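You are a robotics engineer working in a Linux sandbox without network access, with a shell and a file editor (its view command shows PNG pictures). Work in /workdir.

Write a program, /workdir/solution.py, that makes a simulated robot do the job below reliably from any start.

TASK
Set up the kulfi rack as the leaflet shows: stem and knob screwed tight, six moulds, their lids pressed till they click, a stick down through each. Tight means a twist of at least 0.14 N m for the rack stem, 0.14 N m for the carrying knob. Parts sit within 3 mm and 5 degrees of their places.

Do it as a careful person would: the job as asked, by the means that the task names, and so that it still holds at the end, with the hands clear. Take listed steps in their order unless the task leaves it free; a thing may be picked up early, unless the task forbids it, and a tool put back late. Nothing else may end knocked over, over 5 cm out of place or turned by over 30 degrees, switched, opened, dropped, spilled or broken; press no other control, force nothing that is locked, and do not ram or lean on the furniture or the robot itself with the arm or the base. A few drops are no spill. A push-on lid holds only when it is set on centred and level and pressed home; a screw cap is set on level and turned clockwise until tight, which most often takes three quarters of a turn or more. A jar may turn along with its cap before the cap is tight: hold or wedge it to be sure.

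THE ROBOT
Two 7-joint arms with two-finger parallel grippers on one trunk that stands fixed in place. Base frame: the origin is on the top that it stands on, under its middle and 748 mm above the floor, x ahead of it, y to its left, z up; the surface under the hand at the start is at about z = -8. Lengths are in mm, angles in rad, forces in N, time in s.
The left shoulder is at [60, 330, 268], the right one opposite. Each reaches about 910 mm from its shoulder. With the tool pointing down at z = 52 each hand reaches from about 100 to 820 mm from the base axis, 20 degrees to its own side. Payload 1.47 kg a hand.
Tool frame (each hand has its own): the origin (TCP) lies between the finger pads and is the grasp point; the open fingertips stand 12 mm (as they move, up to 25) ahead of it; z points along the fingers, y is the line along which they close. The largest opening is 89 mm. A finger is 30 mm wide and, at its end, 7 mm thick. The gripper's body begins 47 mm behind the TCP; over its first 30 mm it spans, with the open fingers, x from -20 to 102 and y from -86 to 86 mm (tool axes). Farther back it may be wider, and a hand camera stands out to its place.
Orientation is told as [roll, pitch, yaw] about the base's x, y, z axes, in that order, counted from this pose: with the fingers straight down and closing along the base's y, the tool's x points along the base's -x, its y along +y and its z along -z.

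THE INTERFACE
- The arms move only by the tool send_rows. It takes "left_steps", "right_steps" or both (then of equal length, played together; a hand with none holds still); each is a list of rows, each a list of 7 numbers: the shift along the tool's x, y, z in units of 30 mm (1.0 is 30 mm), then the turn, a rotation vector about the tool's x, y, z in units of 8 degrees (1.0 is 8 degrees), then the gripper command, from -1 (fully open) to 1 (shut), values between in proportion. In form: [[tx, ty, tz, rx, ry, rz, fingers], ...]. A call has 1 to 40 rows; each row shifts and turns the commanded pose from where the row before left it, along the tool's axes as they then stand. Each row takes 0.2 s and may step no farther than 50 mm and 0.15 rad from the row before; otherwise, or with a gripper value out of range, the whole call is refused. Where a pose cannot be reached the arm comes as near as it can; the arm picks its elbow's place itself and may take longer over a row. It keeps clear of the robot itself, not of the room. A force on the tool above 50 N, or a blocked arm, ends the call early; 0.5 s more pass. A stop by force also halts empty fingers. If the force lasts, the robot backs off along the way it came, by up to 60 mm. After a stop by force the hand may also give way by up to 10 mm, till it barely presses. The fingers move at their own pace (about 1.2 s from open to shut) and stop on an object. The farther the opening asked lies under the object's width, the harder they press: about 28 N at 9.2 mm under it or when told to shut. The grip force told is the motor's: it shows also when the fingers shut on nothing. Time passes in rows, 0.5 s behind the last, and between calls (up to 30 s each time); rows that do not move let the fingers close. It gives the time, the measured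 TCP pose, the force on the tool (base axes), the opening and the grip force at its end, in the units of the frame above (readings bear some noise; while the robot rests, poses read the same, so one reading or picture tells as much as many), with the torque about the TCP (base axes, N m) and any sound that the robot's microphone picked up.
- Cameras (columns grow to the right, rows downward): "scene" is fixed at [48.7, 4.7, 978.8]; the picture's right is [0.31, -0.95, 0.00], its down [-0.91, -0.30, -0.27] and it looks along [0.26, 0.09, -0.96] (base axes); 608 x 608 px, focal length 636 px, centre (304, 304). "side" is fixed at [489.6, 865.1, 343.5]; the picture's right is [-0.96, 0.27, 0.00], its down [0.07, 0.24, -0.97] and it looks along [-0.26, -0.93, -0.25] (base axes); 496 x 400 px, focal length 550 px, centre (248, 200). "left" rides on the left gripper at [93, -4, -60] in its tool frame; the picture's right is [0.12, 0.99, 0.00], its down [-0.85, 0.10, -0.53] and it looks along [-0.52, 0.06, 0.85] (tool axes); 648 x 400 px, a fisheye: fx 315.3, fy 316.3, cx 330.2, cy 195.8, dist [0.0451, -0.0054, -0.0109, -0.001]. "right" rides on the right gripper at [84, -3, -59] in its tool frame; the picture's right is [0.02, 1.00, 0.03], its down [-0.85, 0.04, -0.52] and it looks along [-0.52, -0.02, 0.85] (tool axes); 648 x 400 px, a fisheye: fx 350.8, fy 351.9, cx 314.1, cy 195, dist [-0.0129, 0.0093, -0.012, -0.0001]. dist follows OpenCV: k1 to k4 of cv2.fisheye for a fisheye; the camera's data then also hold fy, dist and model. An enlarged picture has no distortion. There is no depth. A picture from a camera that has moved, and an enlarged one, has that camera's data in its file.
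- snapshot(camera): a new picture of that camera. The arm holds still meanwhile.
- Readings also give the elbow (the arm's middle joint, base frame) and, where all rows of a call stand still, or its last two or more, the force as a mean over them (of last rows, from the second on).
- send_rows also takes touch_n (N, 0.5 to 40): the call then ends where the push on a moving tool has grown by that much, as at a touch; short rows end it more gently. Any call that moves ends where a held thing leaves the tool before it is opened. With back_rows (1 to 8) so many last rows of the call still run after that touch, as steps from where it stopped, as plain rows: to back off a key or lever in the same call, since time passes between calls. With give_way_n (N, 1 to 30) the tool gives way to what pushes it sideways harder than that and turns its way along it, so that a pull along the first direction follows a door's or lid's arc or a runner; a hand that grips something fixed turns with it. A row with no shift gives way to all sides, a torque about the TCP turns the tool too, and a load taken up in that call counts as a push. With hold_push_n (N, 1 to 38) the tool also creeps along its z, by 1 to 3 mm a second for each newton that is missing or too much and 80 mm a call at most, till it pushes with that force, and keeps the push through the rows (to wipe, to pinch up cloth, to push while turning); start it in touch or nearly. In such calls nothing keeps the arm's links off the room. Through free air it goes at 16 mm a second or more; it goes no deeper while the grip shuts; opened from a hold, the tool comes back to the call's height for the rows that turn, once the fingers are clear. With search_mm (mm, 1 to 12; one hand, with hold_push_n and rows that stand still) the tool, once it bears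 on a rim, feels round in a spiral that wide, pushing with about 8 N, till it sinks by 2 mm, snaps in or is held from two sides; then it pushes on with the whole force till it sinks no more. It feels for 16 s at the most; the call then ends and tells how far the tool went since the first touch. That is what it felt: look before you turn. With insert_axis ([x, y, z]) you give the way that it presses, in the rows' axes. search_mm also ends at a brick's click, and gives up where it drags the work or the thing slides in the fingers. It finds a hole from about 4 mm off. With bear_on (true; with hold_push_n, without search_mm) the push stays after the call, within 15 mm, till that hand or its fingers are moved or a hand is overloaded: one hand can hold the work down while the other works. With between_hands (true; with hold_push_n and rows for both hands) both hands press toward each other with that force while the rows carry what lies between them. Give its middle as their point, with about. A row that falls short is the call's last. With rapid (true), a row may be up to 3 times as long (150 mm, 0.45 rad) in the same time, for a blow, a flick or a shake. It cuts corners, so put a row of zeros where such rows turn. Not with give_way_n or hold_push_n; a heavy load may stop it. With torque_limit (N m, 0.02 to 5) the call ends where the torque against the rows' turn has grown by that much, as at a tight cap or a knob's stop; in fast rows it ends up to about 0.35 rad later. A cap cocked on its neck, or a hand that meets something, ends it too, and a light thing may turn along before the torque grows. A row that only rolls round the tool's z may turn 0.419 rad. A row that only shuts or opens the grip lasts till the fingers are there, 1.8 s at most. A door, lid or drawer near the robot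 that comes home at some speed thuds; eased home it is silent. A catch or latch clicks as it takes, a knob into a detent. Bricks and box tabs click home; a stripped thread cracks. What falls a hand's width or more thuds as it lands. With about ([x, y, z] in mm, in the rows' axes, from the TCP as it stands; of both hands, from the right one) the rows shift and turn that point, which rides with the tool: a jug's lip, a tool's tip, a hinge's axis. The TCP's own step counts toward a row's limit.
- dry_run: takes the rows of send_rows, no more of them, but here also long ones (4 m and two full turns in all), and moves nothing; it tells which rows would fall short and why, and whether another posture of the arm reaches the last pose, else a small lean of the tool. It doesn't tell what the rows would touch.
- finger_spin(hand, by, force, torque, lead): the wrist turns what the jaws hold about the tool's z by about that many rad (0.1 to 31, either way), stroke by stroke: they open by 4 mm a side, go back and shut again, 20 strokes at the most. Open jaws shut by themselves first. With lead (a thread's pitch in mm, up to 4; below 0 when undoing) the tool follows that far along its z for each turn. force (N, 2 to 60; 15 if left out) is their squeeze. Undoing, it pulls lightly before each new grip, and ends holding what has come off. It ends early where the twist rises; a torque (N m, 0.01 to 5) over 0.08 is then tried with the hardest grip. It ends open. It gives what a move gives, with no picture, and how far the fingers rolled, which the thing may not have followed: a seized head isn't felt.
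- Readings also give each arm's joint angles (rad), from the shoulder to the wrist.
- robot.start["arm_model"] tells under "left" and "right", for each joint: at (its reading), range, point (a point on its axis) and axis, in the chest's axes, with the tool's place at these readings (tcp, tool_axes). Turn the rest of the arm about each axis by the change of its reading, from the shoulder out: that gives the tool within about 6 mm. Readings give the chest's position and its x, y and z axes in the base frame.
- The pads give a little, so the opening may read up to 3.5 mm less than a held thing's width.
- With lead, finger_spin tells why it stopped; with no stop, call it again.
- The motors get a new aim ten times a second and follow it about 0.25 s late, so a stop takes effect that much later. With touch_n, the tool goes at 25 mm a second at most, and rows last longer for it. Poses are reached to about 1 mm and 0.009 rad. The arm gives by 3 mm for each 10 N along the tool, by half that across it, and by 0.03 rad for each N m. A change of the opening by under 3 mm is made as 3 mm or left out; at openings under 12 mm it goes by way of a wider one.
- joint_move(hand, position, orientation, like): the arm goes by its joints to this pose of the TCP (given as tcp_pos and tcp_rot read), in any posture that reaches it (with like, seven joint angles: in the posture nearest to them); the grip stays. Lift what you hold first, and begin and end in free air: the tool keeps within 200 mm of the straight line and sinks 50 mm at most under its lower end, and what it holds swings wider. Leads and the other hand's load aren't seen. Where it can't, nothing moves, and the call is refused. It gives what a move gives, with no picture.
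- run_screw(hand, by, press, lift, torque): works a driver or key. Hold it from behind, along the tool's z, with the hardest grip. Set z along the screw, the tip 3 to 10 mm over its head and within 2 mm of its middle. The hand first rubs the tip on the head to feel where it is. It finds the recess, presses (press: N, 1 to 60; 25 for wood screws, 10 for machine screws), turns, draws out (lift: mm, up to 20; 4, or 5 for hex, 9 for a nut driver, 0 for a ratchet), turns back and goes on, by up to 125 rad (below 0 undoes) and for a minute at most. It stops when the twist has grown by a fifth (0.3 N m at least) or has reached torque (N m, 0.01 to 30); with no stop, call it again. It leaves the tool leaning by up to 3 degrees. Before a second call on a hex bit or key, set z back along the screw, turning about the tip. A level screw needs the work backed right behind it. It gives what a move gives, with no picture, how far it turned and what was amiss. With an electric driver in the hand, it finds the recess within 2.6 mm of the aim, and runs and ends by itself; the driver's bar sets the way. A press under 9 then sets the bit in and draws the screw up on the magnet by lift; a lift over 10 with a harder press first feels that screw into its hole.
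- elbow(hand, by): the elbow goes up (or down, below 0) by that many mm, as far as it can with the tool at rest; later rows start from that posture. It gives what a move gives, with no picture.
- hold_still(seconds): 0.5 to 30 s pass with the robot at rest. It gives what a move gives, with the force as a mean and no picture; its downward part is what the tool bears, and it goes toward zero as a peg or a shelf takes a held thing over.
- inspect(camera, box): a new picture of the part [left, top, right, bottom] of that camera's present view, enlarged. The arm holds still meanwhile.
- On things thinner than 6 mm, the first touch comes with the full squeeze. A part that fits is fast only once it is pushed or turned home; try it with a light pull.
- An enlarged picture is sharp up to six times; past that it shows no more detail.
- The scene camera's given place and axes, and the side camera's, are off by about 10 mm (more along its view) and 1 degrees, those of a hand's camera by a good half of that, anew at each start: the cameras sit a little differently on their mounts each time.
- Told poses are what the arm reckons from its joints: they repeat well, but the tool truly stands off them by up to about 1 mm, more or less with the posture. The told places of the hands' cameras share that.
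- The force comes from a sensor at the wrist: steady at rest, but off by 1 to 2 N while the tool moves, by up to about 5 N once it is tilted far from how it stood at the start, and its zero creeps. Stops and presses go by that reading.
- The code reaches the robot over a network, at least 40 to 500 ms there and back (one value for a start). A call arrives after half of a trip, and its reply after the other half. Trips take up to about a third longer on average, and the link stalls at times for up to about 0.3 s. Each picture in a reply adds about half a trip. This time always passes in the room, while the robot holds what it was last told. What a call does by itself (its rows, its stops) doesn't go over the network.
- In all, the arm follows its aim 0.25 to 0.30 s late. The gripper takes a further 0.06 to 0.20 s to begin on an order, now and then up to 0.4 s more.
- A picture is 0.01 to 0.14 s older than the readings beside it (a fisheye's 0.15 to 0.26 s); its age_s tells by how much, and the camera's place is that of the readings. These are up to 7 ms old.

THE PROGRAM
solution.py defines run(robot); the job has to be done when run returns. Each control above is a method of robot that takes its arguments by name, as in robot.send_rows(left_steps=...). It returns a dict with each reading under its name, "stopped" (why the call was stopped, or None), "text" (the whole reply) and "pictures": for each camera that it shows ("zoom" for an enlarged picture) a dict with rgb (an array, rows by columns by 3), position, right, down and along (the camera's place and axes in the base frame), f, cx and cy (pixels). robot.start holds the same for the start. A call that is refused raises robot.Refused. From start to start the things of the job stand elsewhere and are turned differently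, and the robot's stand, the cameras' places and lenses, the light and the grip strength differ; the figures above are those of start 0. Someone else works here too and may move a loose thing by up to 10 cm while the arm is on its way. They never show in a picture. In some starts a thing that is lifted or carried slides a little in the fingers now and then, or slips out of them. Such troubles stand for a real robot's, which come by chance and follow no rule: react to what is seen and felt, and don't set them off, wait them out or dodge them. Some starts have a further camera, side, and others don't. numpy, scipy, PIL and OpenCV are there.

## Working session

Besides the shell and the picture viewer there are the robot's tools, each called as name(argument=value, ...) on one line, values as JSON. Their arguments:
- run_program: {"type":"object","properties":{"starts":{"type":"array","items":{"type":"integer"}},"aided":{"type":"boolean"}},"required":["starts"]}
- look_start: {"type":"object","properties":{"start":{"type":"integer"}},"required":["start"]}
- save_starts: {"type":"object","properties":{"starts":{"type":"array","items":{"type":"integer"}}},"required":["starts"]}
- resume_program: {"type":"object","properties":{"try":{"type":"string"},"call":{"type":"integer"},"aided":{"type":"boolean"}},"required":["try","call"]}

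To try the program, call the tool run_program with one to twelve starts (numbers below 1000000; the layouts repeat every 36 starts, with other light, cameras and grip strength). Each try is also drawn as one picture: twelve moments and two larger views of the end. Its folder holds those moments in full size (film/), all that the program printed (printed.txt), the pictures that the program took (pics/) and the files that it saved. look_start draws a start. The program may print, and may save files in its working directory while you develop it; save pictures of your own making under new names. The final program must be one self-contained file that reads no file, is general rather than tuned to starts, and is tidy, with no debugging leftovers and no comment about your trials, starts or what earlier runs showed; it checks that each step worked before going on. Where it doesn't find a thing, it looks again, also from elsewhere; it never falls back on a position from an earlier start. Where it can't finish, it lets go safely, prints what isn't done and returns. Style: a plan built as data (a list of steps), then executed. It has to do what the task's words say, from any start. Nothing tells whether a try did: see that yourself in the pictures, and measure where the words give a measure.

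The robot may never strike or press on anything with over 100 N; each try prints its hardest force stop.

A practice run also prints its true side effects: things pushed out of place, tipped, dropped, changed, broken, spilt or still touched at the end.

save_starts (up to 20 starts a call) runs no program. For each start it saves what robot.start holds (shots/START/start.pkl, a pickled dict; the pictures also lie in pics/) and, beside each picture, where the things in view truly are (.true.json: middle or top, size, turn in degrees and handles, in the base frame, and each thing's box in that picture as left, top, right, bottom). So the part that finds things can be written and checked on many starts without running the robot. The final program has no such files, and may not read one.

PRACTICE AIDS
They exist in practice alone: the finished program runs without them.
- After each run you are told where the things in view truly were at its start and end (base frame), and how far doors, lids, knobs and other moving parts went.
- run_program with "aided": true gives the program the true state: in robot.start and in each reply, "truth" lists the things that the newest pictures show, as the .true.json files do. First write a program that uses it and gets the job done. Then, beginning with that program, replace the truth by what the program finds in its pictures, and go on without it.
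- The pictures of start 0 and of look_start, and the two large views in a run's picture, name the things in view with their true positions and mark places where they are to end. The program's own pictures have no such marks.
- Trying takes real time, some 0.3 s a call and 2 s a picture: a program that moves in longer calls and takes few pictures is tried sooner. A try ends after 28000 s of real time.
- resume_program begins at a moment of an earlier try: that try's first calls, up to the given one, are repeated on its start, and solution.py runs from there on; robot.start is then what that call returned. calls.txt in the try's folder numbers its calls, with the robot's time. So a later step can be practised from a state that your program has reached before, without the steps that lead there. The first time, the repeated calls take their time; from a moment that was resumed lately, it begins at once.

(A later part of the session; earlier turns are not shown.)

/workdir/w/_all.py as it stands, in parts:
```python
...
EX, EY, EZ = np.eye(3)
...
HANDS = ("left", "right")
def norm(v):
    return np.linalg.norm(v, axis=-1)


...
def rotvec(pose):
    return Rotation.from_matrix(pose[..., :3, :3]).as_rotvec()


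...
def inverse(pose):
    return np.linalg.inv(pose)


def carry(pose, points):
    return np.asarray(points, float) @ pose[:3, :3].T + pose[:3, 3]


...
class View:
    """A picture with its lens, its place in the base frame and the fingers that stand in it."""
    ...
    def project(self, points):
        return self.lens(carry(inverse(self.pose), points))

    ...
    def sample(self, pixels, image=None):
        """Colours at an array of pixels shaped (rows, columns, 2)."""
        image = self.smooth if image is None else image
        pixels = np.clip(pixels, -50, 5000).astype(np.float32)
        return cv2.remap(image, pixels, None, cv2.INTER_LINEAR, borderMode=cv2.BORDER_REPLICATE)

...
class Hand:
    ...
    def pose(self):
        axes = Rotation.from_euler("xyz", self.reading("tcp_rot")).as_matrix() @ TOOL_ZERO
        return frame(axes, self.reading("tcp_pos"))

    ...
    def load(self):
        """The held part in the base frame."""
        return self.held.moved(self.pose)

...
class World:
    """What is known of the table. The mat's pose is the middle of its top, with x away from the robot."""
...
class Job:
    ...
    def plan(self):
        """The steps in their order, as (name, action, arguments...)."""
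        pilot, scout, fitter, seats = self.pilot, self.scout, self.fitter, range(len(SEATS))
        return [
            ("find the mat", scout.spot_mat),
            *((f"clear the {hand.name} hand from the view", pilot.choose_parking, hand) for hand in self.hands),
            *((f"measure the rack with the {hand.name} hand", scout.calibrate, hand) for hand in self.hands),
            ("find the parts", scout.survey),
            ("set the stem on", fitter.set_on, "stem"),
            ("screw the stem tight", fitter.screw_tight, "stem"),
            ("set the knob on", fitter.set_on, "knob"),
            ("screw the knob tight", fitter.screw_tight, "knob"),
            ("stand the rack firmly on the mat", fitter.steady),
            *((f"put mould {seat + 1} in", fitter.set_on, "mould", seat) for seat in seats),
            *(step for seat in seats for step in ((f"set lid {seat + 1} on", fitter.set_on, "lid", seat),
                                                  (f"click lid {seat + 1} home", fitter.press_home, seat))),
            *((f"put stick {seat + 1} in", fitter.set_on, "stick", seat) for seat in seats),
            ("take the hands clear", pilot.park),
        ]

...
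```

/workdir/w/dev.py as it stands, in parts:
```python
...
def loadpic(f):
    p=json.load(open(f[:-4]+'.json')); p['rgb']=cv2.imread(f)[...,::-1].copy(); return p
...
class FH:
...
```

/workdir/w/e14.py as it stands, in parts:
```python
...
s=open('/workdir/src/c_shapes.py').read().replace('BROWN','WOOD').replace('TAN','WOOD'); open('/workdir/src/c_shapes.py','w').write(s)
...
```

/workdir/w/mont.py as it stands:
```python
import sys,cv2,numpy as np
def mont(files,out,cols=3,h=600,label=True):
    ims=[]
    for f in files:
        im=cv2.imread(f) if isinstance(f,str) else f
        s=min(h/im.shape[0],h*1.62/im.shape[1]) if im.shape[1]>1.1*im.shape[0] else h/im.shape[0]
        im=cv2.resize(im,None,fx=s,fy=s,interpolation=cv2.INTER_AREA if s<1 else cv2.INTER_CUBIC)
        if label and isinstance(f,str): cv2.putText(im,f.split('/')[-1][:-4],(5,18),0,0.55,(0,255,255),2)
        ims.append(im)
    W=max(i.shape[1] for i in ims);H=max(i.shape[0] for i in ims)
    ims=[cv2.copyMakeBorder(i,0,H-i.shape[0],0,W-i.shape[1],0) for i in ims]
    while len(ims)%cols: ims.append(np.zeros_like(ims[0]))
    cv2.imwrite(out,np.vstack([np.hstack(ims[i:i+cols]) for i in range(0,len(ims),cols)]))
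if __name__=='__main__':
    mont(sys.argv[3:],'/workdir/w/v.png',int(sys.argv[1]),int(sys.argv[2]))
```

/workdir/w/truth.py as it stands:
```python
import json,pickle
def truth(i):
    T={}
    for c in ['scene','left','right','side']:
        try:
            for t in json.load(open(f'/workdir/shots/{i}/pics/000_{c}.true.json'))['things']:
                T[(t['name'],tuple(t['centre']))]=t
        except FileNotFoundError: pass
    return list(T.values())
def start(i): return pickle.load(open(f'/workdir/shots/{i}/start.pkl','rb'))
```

View /workdir/runs/025_start162/film.png

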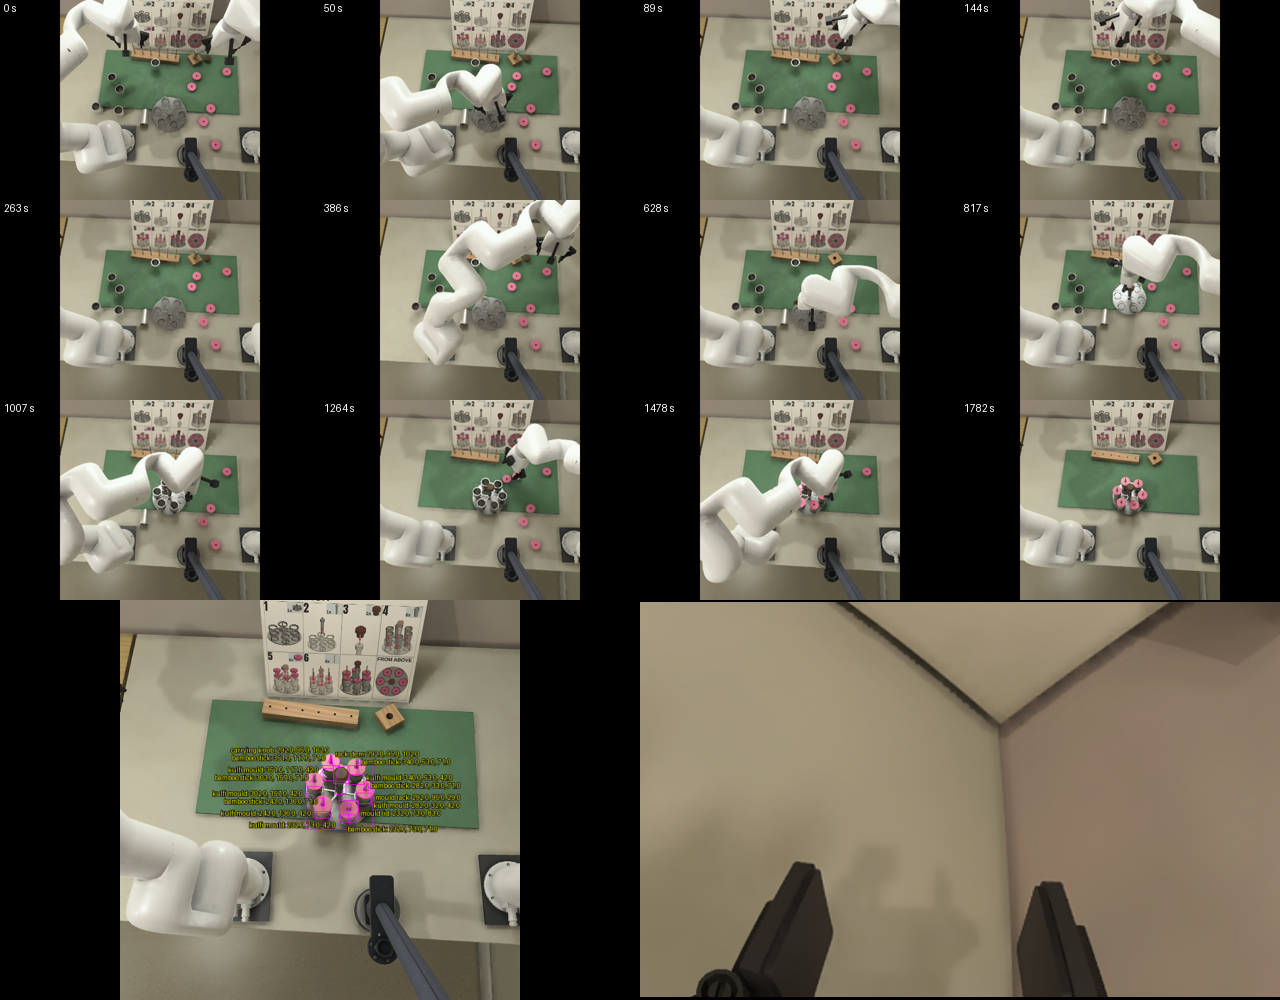

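```bash
cd /workdir/w && for r in 74 162 135; do echo "# $r"; grep -v '^\s*$' ../runs/025_start$r/printed.txt | grep -B4 -A4 -E 'fingers met|stuck' | cut -c1-170; done; echo; grep -v '^\s*$' ../runs/024_start81/printed.txt | grep -B3 -A5 'fingers missed' | cut -c1-170
cat > t54.py <<'E'
from dev import *
ims={}
for g in sorted(glob.glob('/workdir/runs/02[0-5]*/log.pkl')):
    d=g[:-8]; n=int(d.split('start')[1]); S=[s for s in pickle.load(open(g,'rb'))[1] if s['tag']=='find the mat']
    f=sorted(glob.glob(d+'/pics/*_scene.png'))
    if not S or len(f)<3: continue
    w=World(); w.mat=S[0]['mat']; v=View(loadpic(f[2]))
    pts=carry(w.leaflet,np.arange(240,-240,-1.8)[:,None]*EY+np.arange(290,-10,-1.8)[:,None,None]*EZ)
    im=v.sample(v.project(pts),v.rgb)[...,::-1].astype(np.uint8).copy(); cv2.putText(im,str(n),(2,14),0,0.5,(0,0,255),1); ims[n%36]=im
L=[ims[k] for k in sorted(ims)]; print(len(L)); L+=[L[0]*0]*(-len(L)%6)
cv2.imwrite('o.png',np.vstack([np.hstack(L[i:i+6]) for i in range(0,len(L),6)]))
E
OMP_NUM_THREADS=1 python t54.py
```

```text
# 74
  pick right [ 331.3 -228.    29.3] lean 0.26 open 59
   examine lid [ 327.5 -230.8    7.1] tilt 0.2 moved [ 0.2 -0.1  0.5] share 0.85 True
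survey [ 327.5 -230.8   18.7] None right ['lid']
   examine lid [ 377.  -255.9    7. ] tilt 1.1 moved [-0.7 -0.   0.1] share 0.78 True
set lid 4 on: the fingers met something on their way to the lid
  pick left [ 221.6 -215.3   26.9] lean 0.26 open 59
   examine lid [ 228.5 -217.1    6.2] tilt 24.0 moved [0.7 0.7 1.6] share 0.84 True
   rack [331.6  72.    0.3] [ 0.2 -0.1 32. ] share 0.46
   held foot [-0.2  0.6  0.1] turn 0.2 share 0.74
# 162
  pick right [356.6 -28.5  28.2] lean 0.26 open 60
   examine lid [353.3 -25.5   6.7] tilt 0.2 moved [0.9 0.6 0.8] share 0.88 True
survey [353.3 -25.5  18.1] None right ['lid']
   examine lid [397.5   0.6   5.6] tilt 0.5 moved [-0.4 -0.3 -0.7] share 0.86 True
set lid 1 on: the fingers met something on their way to the lid
  pick right [399.7  -3.8  27.9] lean 0.26 open 60
   examine lid [397.6   0.4   6.5] tilt 0.1 moved [ 0.2 -0.1  0.8] share 0.91 True
   rack [290.8  94.   -1.5] [-0.1  0.5 20. ] share 0.46
   held foot [ 0.1 -0.5  0.5] turn 0.2 share 0.73
# 135
   held foot [-0.3 -0.5 -0. ] turn 0.1 share 0.73
   host [-0.3  0.1 -0. ] share 0.48
   rests at 10.0 [-0.6  0.3  1.8]
   rests at 10.0 [-0.2  0.1  1.1]
set the knob on: the knob stuck 10 mm over its place
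   rack [186.   94.2   2.7] [-0.  -0.1 28.3] share 0.76
   held foot [ 0.5 -0.   0.2] turn 0.2 share 0.67
   host [-0.2 -0.1 -0.1] share 0.48
   rests at 6.5 [-0.2  0.2  1.4]
--
   examine mould [149.2 271.9  32.7] tilt 0.5 moved [-0.5  0.2  0.6] share 0.92 True
  #357 t=623.6 send_rows ["right hand out of reach, approached as far as the arm can: row 4 (row 4: the arm would meet the robot's body; short by 4.0 mm and 0.0 rad)"]
survey [149.2 271.9  22.7] None right ['mould']
   examine mould [150.5 271.6  33.2] tilt 0.2 moved [0.3 0.4 0.3] share 0.98 True
put mould 6 in: the fingers met something on their way to the mould
  pick right [153. 268.  77.] lean 0.40 open 57
   examine mould [149.9 272.9  32.7] tilt 0.5 moved [-0.3  1.  -0.5] share 0.96 True
   rack [185.8  93.2   3.2] [ 0.1  0.4 32.2] share 0.53
   held foot [-0.9  0.6 -0.2] turn 0.7 share 0.84

   examine mould [181.9 226.9  40.2] tilt 0.6 moved [-0.1  0.4 -0.7] share 0.91 True
survey [181.9 226.9  21.1] None right ['mould']
   examine mould [216.9 160.2  40.1] tilt 0.4 moved [ 0.2  0.1 -0.4] share 0.82 True
put mould 6 in: the fingers missed the mould
  pick right [217.6 163.3  85.6] lean 0.26 open 58
   examine mould [216.4 160.   40.1] tilt 0.4 moved [-0.2 -0.2  0. ] share 0.88 True
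   rack [324.8 -96.3   1.7] [ 0.2  0.2 59.1] share 0.50
   held foot [-0.4  0.8 -0.3] turn 0.1 share 0.89
   rests at -0.2 [-1.1  0.4  0.1]
33
```

View /workdir/w/o.png

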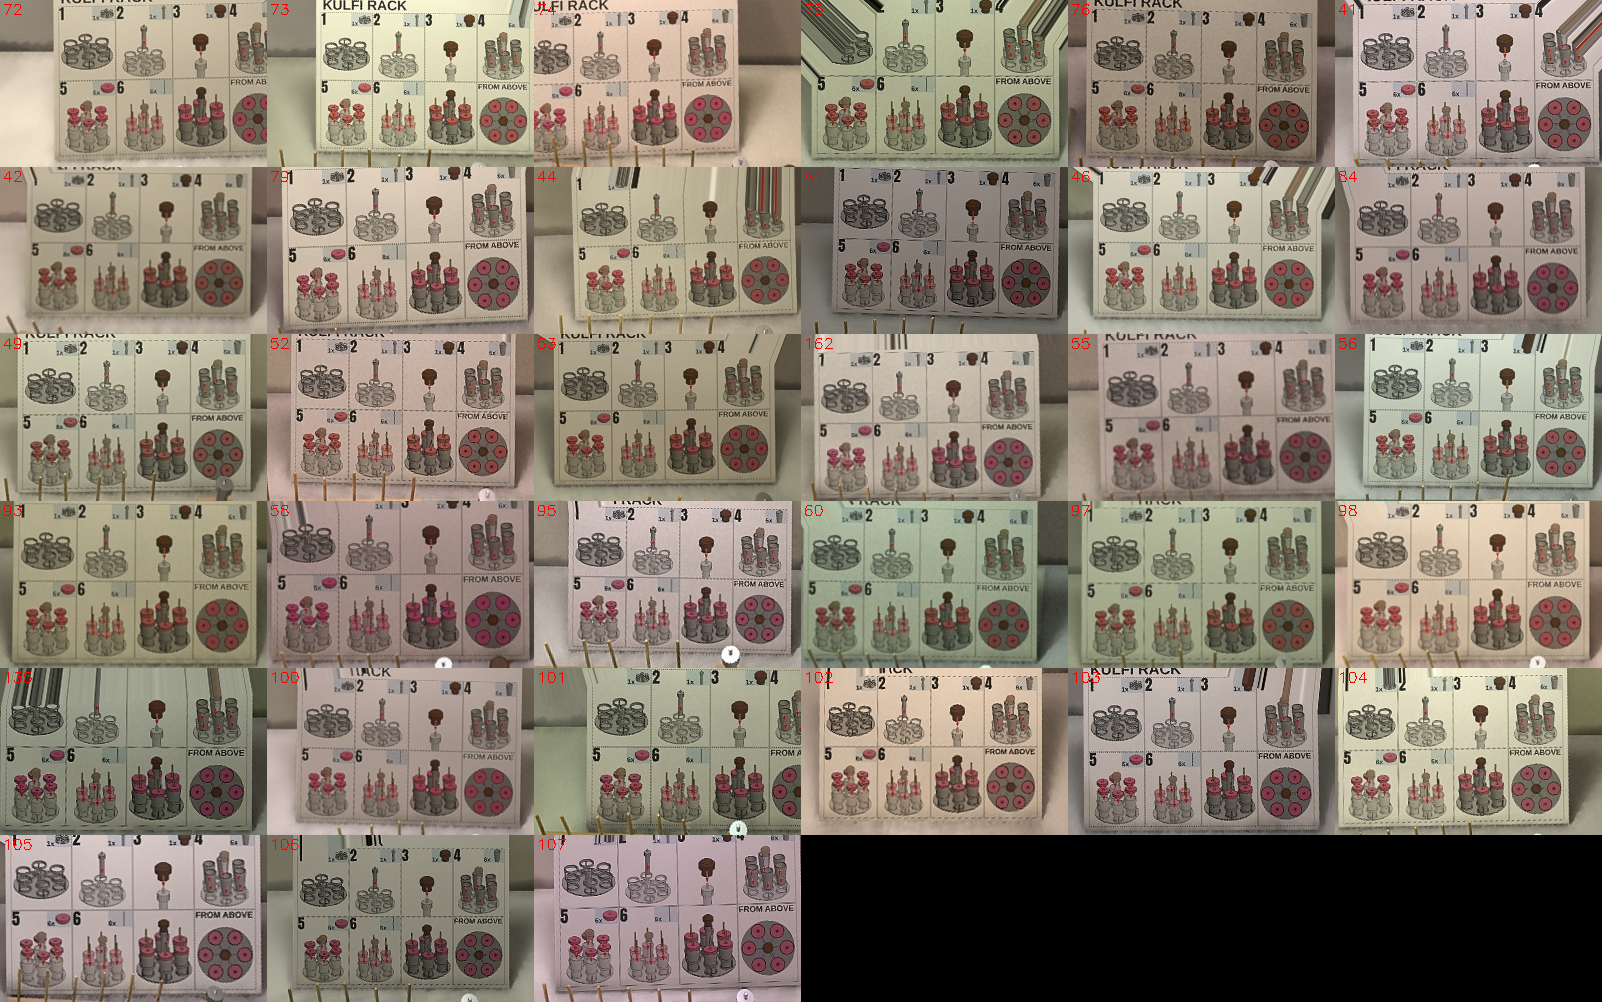

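```bash
cd /workdir/w && cat > meas.py <<'E'
from dev import *
import re
for d in sorted(glob.glob('/workdir/runs/'+sys.argv[1])):
    L,S=pickle.load(open(d+'/log.pkl','rb')); L=[l for l in L if not isinstance(l[2],str)]; tw=[]; snaps=0; fmax=0; prev=None
    for i,(name,k,o) in enumerate(L):
        if 'left_tcp_pos' not in o: continue
        h='left' if 'left_steps' in k else 'right'
        if k.get('torque_limit')==0.25:
            t=lambda r:-np.array(r[h+'_ft_torque'])@FH(r,h).pose[:3,2]
            m=re.search(r'torque[^;]*',o['stopped'] or ''); tw.append('%.2f%s'%(t(o)-t(L[i-2][2]),'*' if m else ''))
        snaps+='snap' in o['text']; fmax=max(fmax,*(norm(np.array(o[x+'_ft_force'])) for x in HANDS))
    print(d.split('/')[-1],'twists',tw,'snaps',snaps,'max force %.0f'%fmax)
print([l[2]['stopped'] for l in L if l[1].get('torque_limit')==0.25][-1])
E
OMP_NUM_THREADS=1 python meas.py '025*'; grep -v '^\s*$' ../runs/025_start162/printed.txt | grep -E 'fallen|examine mould .*tilt (8|9)|^== .find' | cut -c1-130 | head -40; sed -n 1,12p ../runs/025_start162/calls.txt | cut -c1-200
```

```text
025_start100 twists ['-0.16*', '-0.14*'] snaps 6 max force 24
025_start101 twists ['-0.16*', '-0.10*'] snaps 6 max force 37
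025_start103 twists ['-0.17*', '-0.14*'] snaps 6 max force 33
025_start106 twists ['-0.15*', '-0.15*'] snaps 6 max force 32
025_start107 twists ['-0.07*', '-0.09*'] snaps 6 max force 34
025_start135 twists ['0.00*', '-0.13*'] snaps 6 max force 25
025_start162 twists ['-0.10*', '0.01', '0.02', '0.02', '0.03', '0.03', '-0.21*'] snaps 6 max force 25
025_start72 twists ['0.03', '-0.04*', '0.02', '0.02', '0.03', '0.22'] snaps 6 max force 22
025_start73 twists ['0.03', '-0.03*', '0.03', '-0.08*'] snaps 6 max force 26
025_start74 twists ['-0.10*', '-0.12*'] snaps 6 max force 30
025_start75 twists ['-0.12*', '-0.09*'] snaps 6 max force 34
025_start97 twists ['-0.17*', '-0.10*'] snaps 6 max force 34
stopped in row 8 (right hand): the torque grew by the amount asked; the commanded pose is now the measured one
== [find the mat] call 1 sim 0 real 1 cpu 1
   fallen mould False [107.4 208.4   9.5] [ 1.  -0.1  0. ] score 0.14 True
   examine mould [108.7 208.7   9.6] tilt 89.3 moved [1.2 0.2 0.1] share 0.04 False
   examine mould [108.1 225.5   9.7] tilt 89.9 moved [-0.2  0.3 -0. ] share 0.17 False
   fallen mould False [108.  229.5  10. ] [ 1. -0.  0.] score 0.14 True
   examine mould [108.3 227.2  10. ] tilt 88.6 moved [ 0.2 -3.4 -0.1] share 0.15 False
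   examine mould [108.1 224.5   9.7] tilt 89.5 moved [-0.2 -0.  -0.2] share 0.17 False
   fallen mould False [100.3 277.7   9.8] [ 1. -0.  0.] score 0.14 True
   examine mould [102.6 278.3   9.7] tilt 89.0 moved [2.3 0.7 0.1] share 0.09 False
   examine mould [102.5 275.6  10.2] tilt 87.8 moved [-0.7 -0.1  0.6] share 0.10 False
   fallen mould False [187.  226.5  11.9] [-1.  0. -0.] score 0.13 True
   examine mould [187.  221.4  11.8] tilt 89.9 moved [-0.  -6.1  0. ] share 0.53 False
   examine mould [186.9 221.3  11.7] tilt 89.6 moved [-0.1 -0.8 -0.1] share 0.56 False
   fallen mould False [186.3 204.2  12. ] [-1.  0. -0.] score 0.13 True
   examine mould [186.2 203.3  12. ] tilt 91.0 moved [-0.2 -3.   0.1] share 0.33 False
   examine mould [186.1 203.1   9.9] tilt 89.2 moved [ 0.2 -0.8  0.1] share 0.42 False
   fallen mould False [ 119.6 -303.7    7.1] [-0.1 -1.   0. ] score 0.11 True
   examine mould [ 119.3 -305.7    7.3] tilt 88.3 moved [-0.1 -1.9  0.2] share 0.05 False
   examine mould [ 129.7 -299.6    7.2] tilt 89.0 moved [-0.3 -0.1  0.1] share 0.10 False
   fallen mould False [179.6 269.    7. ] [ 1. -0.  0.] score 0.10 True
   examine mould [182.3 264.1   7.4] tilt 87.5 moved [ 2.7 -6.3  0.2] share 0.17 False
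   examine mould [183.2 263.4   6.5] tilt 85.6 moved [0.  0.1 0.2] share 0.14 False
   fallen mould False [179.6 352.9   8.6] [-1.  0.  0.] score 0.09 True
   examine mould [177.  355.    9.4] tilt 89.4 moved [-2.6  4.4  1.1] share 0.17 False
   examine mould [175.3 356.9   9.3] tilt 89.5 moved [-0.6 -0.1  0.2] share 0.16 False
   fallen mould False [186.6 213.8  11. ] [-1.   0.1 -0. ] score 0.16 True
   examine mould [185.5 213.1  11.1] tilt 90.8 moved [-1.2 -1.  -0. ] share 0.21 False
   examine mould [184.8 204.6  10.4] tilt 89.6 moved [-0.   0.4 -0. ] share 0.46 False
   fallen mould False [186.3 204.2  12. ] [-1.  0. -0.] score 0.13 True
   examine mould [185.3 205.8  11.8] tilt 90.9 moved [-1.   0.5 -0.1] share 0.30 False
   examine mould [184.9 196.2  11.6] tilt 90.2 moved [-0.1 -1.9 -0. ] share 0.32 False
   fallen mould False [108.8 232.8  10.2] [ 1.  -0.1  0. ] score 0.12 True
   examine mould [109.3 229.4  10.4] tilt 88.4 moved [ 0.4 -4.5  0.3] share 0.14 False
   examine mould [108.1 224.3   9.3] tilt 90.0 moved [-0.2 -0.  -0.1] share 0.18 False
   fallen mould False [ 120.4 -360.9    7.9] [-0.1 -1.   0.1] score 0.12 True
   fallen mould False [ 118.8 -440.9    8.6] [0. 1. 0.] score 0.10 True
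   fallen mould False [ 116.3 -440.7    8.9] [0. 1. 0.] score 0.10 True
   fallen mould False [108.6 321.7  10. ] [1. 0. 0.] score 0.09 False
   fallen mould False [ 120.6 -361.1    7.7] [-0.1 -1.   0. ] score 0.09 True
   fallen mould False [186.5 213.3  11.9] [-1.  0. -0.] score 0.14 True
1 0.2 s snapshot
2 3.6 s joint_move
3 5.4 s send_rows
4 7.0 s joint_move
5 9.3 s joint_move
6 10.3 s send_rows
7 10.6 s snapshot
8 21.8 s joint_move
9 23.2 s send_rows
10 24.5 s hold_still
11 24.8 s snapshot
12 28.3 s joint_move
```

```bash
cd /workdir/w && cat > t55.py <<'E'
from dev import *
for d in sorted(glob.glob('/workdir/runs/'+sys.argv[1])):
    L,S=pickle.load(open(d+'/log.pkl','rb')); L=[l for l in L if not isinstance(l[2],str)]
    for i,(name,k,o) in enumerate(L):
        h='left' if 'left_steps' in k else 'right'
        if k.get('torque_limit') and (o['stopped'] or k['torque_limit']>0.1):
            t=lambda r:-np.array(r[h+'_ft_torque'])@FH(r,h).pose[:3,2]
            a=rotvec(inverse(FH(L[i-1][2],h).pose)@FH(o,h).pose)[2]
            print(d[-8:],i+1,'lim',k['torque_limit'],(o['stopped'] or '')[11:17],'turned %.3f'%a,'twist before %.2f after %.2f'%(t(L[i-1][2])-t(L[i-2][2]),t(o)-t(L[i-2][2])),'F',np.array(o[h+'_ft_force']).round(),'w',o[h+'_width'],'grip',o[h+'_finger_force'])
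L,S=pickle.load(open(glob.glob('/workdir/runs/021*')[0]+'/log.pkl','rb'))
T=[o['truth'] for _,_,o in L if not isinstance(o,str) and o.get('truth') and any(t['name']=='carrying knob' for t in o['truth'])][-1]
print([t for t in T if t['name'] in('carrying knob','rack stem','mould rack')])
E
OMP_NUM_THREADS=1 python t55.py '025*'; ls *.py | tr '\n' ' '
```

```text
start100 137 lim 0.07 row 5  turned 1.085 twist before -0.00 after -0.07 F [-1.  0.  1.] w 25.2 grip 28.0
start100 141 lim 0.25 row 14 turned 0.430 twist before 0.05 after -0.16 F [-0. -0.  0.] w 24.8 grip 28.2
start100 199 lim 0.07 row 10 turned 3.030 twist before 0.00 after -0.18 F [-0. -0.  1.] w 34.4 grip 28.0
start100 203 lim 0.25 row 4  turned 0.068 twist before -0.00 after -0.14 F [-1.  0.  1.] w 34.4 grip 27.8
start101 123 lim 0.07 row 13 turned -1.826 twist before -0.01 after -0.09 F [-0.  0.  0.] w 27.2 grip 27.9
start101 127 lim 0.25 row 9  turned 0.279 twist before -0.01 after -0.16 F [-0. -0.  0.] w 27.2 grip 27.7
start101 185 lim 0.07 row 11 turned -2.908 twist before 0.00 after -0.20 F [ 0. -1.  1.] w 37.7 grip 27.7
start101 189 lim 0.25 row 5  turned 0.114 twist before 0.01 after -0.10 F [-0.  0.  0.] w 37.7 grip 27.8
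start103 143 lim 0.07 row 4  turned 0.272 twist before 0.02 after -0.08 F [ 0. -0.  0.] w 27.4 grip 27.6
start103 147 lim 0.25 row 12 turned 0.330 twist before 0.05 after -0.17 F [ 0. -0.  0.] w 27.4 grip 28.1
start103 209 lim 0.07 row 4  turned 0.365 twist before 0.02 after -0.10 F [ 0. -1.  1.] w 37.7 grip 26.5
start103 213 lim 0.25 row 9  turned 0.213 twist before 0.02 after -0.14 F [-0. -0.  0.] w 37.4 grip 26.4
start106 125 lim 0.07 row 15 turned -1.440 twist before 0.02 after -0.15 F [ 0. -0.  1.] w 25.9 grip 28.7
start106 129 lim 0.25 row 10 turned 0.286 twist before 0.05 after -0.15 F [-0. -0.  1.] w 25.9 grip 27.7
start106 191 lim 0.07 row 8  turned 2.038 twist before 0.00 after -0.16 F [0. 0. 1.] w 35.9 grip 28.3
start106 195 lim 0.25 row 10 turned 0.250 twist before 0.02 after -0.15 F [0. 0. 1.] w 35.6 grip 27.8
start107 132 lim 0.07 row 13 turned -2.088 twist before 0.01 after -0.09 F [1. 0. 1.] w 26.0 grip 28.2
start107 136 lim 0.25 row 6  turned 0.163 twist before -0.01 after -0.07 F [1. 0. 1.] w 26.5 grip 28.0
start107 198 lim 0.07 row 5  turned 1.034 twist before -0.01 after -0.07 F [0. 1. 1.] w 36.4 grip 27.6
start107 202 lim 0.25 row 10 turned 0.314 twist before 0.01 after -0.09 F [0. 1. 1.] w 36.4 grip 27.4
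start135 138 lim 0.07 row 8  turned 2.004 twist before 0.03 after -0.13 F [0. 0. 0.] w 24.5 grip 28.0
start135 142 lim 0.25 row 5  turned 0.119 twist before 0.01 after 0.00 F [-0.  0.  0.] w 24.5 grip 27.8
start135 219 lim 0.07 row 8  turned 2.008 twist before 0.01 after -0.11 F [-1. -0.  1.] w 33.5 grip 27.4
start135 223 lim 0.25 row 11 turned 0.300 twist before 0.02 after -0.13 F [-0.  1.  1.] w 33.2 grip 27.3
start162 261 lim 0.07 row 4  turned 0.617 twist before 0.00 after -0.05 F [-1. -0. -0.] w 25.5 grip 27.6
start162 265 lim 0.25 row 9  turned 0.250 twist before -0.02 after -0.10 F [-1. -0. -0.] w 25.2 grip 28.4
start162 299 lim 0.07 row 10 turned 2.745 twist before -0.00 after 0.03 F [ 0.  1. -0.] w 35.1 grip 27.5
start162 303 lim 0.25  turned 0.500 twist before -0.00 after 0.01 F [-2. -4.  6.] w 35.1 grip 28.3
start162 308 lim 0.07 row 7  turned 1.895 twist before -0.02 after -0.02 F [-0.  1. -1.] w 34.8 grip 28.1
start162 312 lim 0.25  turned 0.503 twist before -0.02 after 0.02 F [-2. -3.  9.] w 34.8 grip 27.8
start162 329 lim 0.07 row 8  turned 1.921 twist before -0.00 after -0.01 F [ 0.  0. -0.] w 34.8 grip 28.2
start162 333 lim 0.25  turned 0.496 twist before 0.01 after 0.02 F [-1. -2.  3.] w 34.8 grip 27.6
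start162 338 lim 0.07 row 13 turned -2.223 twist before 0.03 after -0.03 F [-0.  1.  0.] w 35.1 grip 27.8
start162 342 lim 0.25  turned 0.499 twist before 0.01 after 0.03 F [-1. -3.  6.] w 35.1 grip 27.7
start162 347 lim 0.07 row 4  turned 0.511 twist before 0.01 after 0.03 F [-1.  0. -1.] w 35.7 grip 27.8
start162 351 lim 0.25  turned 0.499 twist before 0.02 after 0.03 F [-3. -5. 11.] w 34.8 grip 28.0
start162 356 lim 0.07 row 12 turned -2.571 twist before -0.01 after -0.17 F [ 1. -0. -0.] w 35.1 grip 27.9
start162 360 lim 0.25 row 10 turned 0.276 twist before 0.00 after -0.21 F [ 0. -0. -1.] w 35.1 grip 27.6
_start72 152 lim 0.07 row 6  turned 1.070 twist before 0.01 after 0.01 F [-0.  0.  0.] w 25.0 grip 27.8
_start72 156 lim 0.25  turned 0.498 twist before 0.02 after 0.03 F [-2.  1.  8.] w 25.0 grip 28.2
_start72 161 lim 0.07 row 14 turned -1.913 twist before -0.02 after -0.10 F [-0.  0.  2.] w 25.0 grip 28.0
_start72 165 lim 0.25 row 9  turned 0.275 twist before 0.01 after -0.04 F [-1.  0.  0.] w 25.0 grip 28.0
_start72 199 lim 0.07 row 14 turned -1.186 twist before 0.00 after -0.03 F [-0. -0.  1.] w 34.6 grip 28.1
_start72 203 lim 0.25  turned 0.496 twist before -0.00 after 0.02 F [-3.  3.  9.] w 34.6 grip 27.8
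_start72 216 lim 0.07 row 14 turned -1.616 twist before -0.02 after -0.03 F [-0. -0.  2.] w 34.6 grip 27.9
_start72 220 lim 0.25  turned 0.494 twist before -0.03 after 0.02 F [-3.  2. 10.] w 34.6 grip 27.6
_start72 233 lim 0.07 row 9  turned 2.656 twist before -0.01 after -0.05 F [ 0. -0.  1.] w 34.9 grip 28.2
_start72 237 lim 0.25  turned 0.495 twist before -0.03 after 0.03 F [-3.  3.  7.] w 34.9 grip 27.8
_start72 242 lim 0.07 row 14 turned -1.118 twist before 0.00 after -0.09 F [ 0.  0. -0.] w 34.6 grip 27.7
_start72 246 lim 0.25  turned 0.490 twist before -0.01 after 0.22 F [1. 0. 6.] w 34.6 grip 27.8
_start73 120 lim 0.07 row 4  turned 0.707 twist before -0.00 after 0.03 F [-0. -0.  0.] w 25.5 grip 28.1
_start73 124 lim 0.25  turned 0.496 twist before -0.00 after 0.03 F [-3. -4.  8.] w 25.8 grip 28.1
_start73 133 lim 0.07 row 15 turned -1.503 twist before -0.01 after -0.07 F [0. 0. 0.] w 25.8 grip 27.8
_start73 137 lim 0.25 row 14 turned 0.482 twist before 0.05 after -0.03 F [-0. -1.  0.] w 25.5 grip 27.7
_start73 187 lim 0.07 row 6  turned 1.439 twist before 0.01 after 0.01 F [0. 0. 0.] w 35.7 grip 28.0
_start73 191 lim 0.25  turned 0.499 twist before 0.01 after 0.03 F [-3. -3.  8.] w 35.7 grip 28.0
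_start73 204 lim 0.07 row 5  turned 1.047 twist before 0.00 after -0.08 F [ 1. -0.  0.] w 35.7 grip 28.1
_start73 208 lim 0.25 row 9  turned 0.248 twist before -0.01 after -0.08 F [ 0. -0.  0.] w 35.7 grip 28.0
_start74 168 lim 0.07 row 4  turned 0.880 twist before -0.01 after -0.10 F [-0.  0.  0.] w 24.8 grip 28.1
_start74 172 lim 0.25 row 10 turned 0.302 twist before -0.02 after -0.10 F [-0.  0.  0.] w 24.4 grip 27.8
_start74 226 lim 0.07 row 11 turned 3.012 twist before -0.00 after -0.09 F [ 0. -0.  0.] w 34.4 grip 27.4
_start74 230 lim 0.25 row 9  turned 0.251 twist before 0.01 after -0.12 F [0. 0. 0.] w 34.4 grip 27.7
_start75 131 lim 0.07 row 3  turned 0.208 twist before 0.04 after -0.10 F [-0. -0.  1.] w 24.4 grip 28.1
_start75 135 lim 0.25 row 8  turned 0.190 twist before 0.01 after -0.12 F [ 0. -1.  1.] w 24.4 grip 27.9
_start75 193 lim 0.07 row 14 turned -1.201 twist before 0.00 after -0.15 F [ 0. -0.  2.] w 33.9 grip 28.2
_start75 197 lim 0.25 row 13 turned 0.375 twist before 0.01 after -0.09 F [-0. -0.  1.] w 33.6 grip 27.9
_start97 134 lim 0.07 row 12 turned -2.827 twist before 0.02 after -0.13 F [-0.  0.  1.] w 26.1 grip 27.9
_start97 138 lim 0.25 row 8  turned 0.189 twist before 0.01 after -0.17 F [-1.  0.  0.] w 26.4 grip 27.6
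_start97 204 lim 0.07 row 4  turned 0.868 twist before -0.02 after -0.05 F [-1.  0.  0.] w 36.5 grip 27.9
_start97 208 lim 0.25 row 8  turned 0.247 twist before -0.03 after -0.10 F [-0.  0.  0.] w 36.5 grip 28.0
[{'name': 'mould rack', 'centre': [281.0, 84.0, 36.0], 'size': [171.0, 171.0, 61.0], 'yaw': 169.0, 'tilt': 0, 'foot_top_z': [6.0, 67.0]}, {'name': 'rack stem', 'centre': [281.0, 84.0, 107.0], 'size': [25.0, 25.0, 107.0], 'yaw': 165.0, 'tilt': 0, 'foot_top_z': [54.0, 160.0]}, {'name': 'carrying knob', 'centre': [281.0, 84.0, 165.0], 'size': [34.0, 34.0, 31.0], 'yaw': -139.0, 'tilt': 0, 'foot_top_z': [149.0, 181.0]}]
_all.py _tail.py armfit.py base.py calls.py cam.py dev.py devtail.py droptail.py dry.py e1.py e10.py e11.py e12.py e13.py e14.py e15.py e16.py e17.py e18.py e19.py e2.py e20.py e21.py e22.py e23.py e24.py e25.py e26.py e27.py e3.py e4.py e5.py e6.py e7.py e8.py e9.py fake.py held.py hough.py kin.py lying.py meas.py meas2.py meas3.py mont.py resume.py room.py st.py sticktail.py sub.py sum.py t.py t1.py t10.py t11.py t12.py t13.py t14.py t15.py t16.py t17.py t18.py t19.py t2.py t20.py t21.py t22.py t23.py t24.py t25.py t26.py t27.py t28.py t29.py t3.py t30.py t31.py t32.py t33.py t34.py t35.py t36.py t37.py t38.py t39.py t4.py t40.py t41.py t42.py t43.py t44.py t45.py t46.py t47.py t48.py t49.py t5.py t50.py t51.py t52.py t53.py t54.py t55.py t6.py t7.py t8.py t9.py truth.py tw.py 
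```

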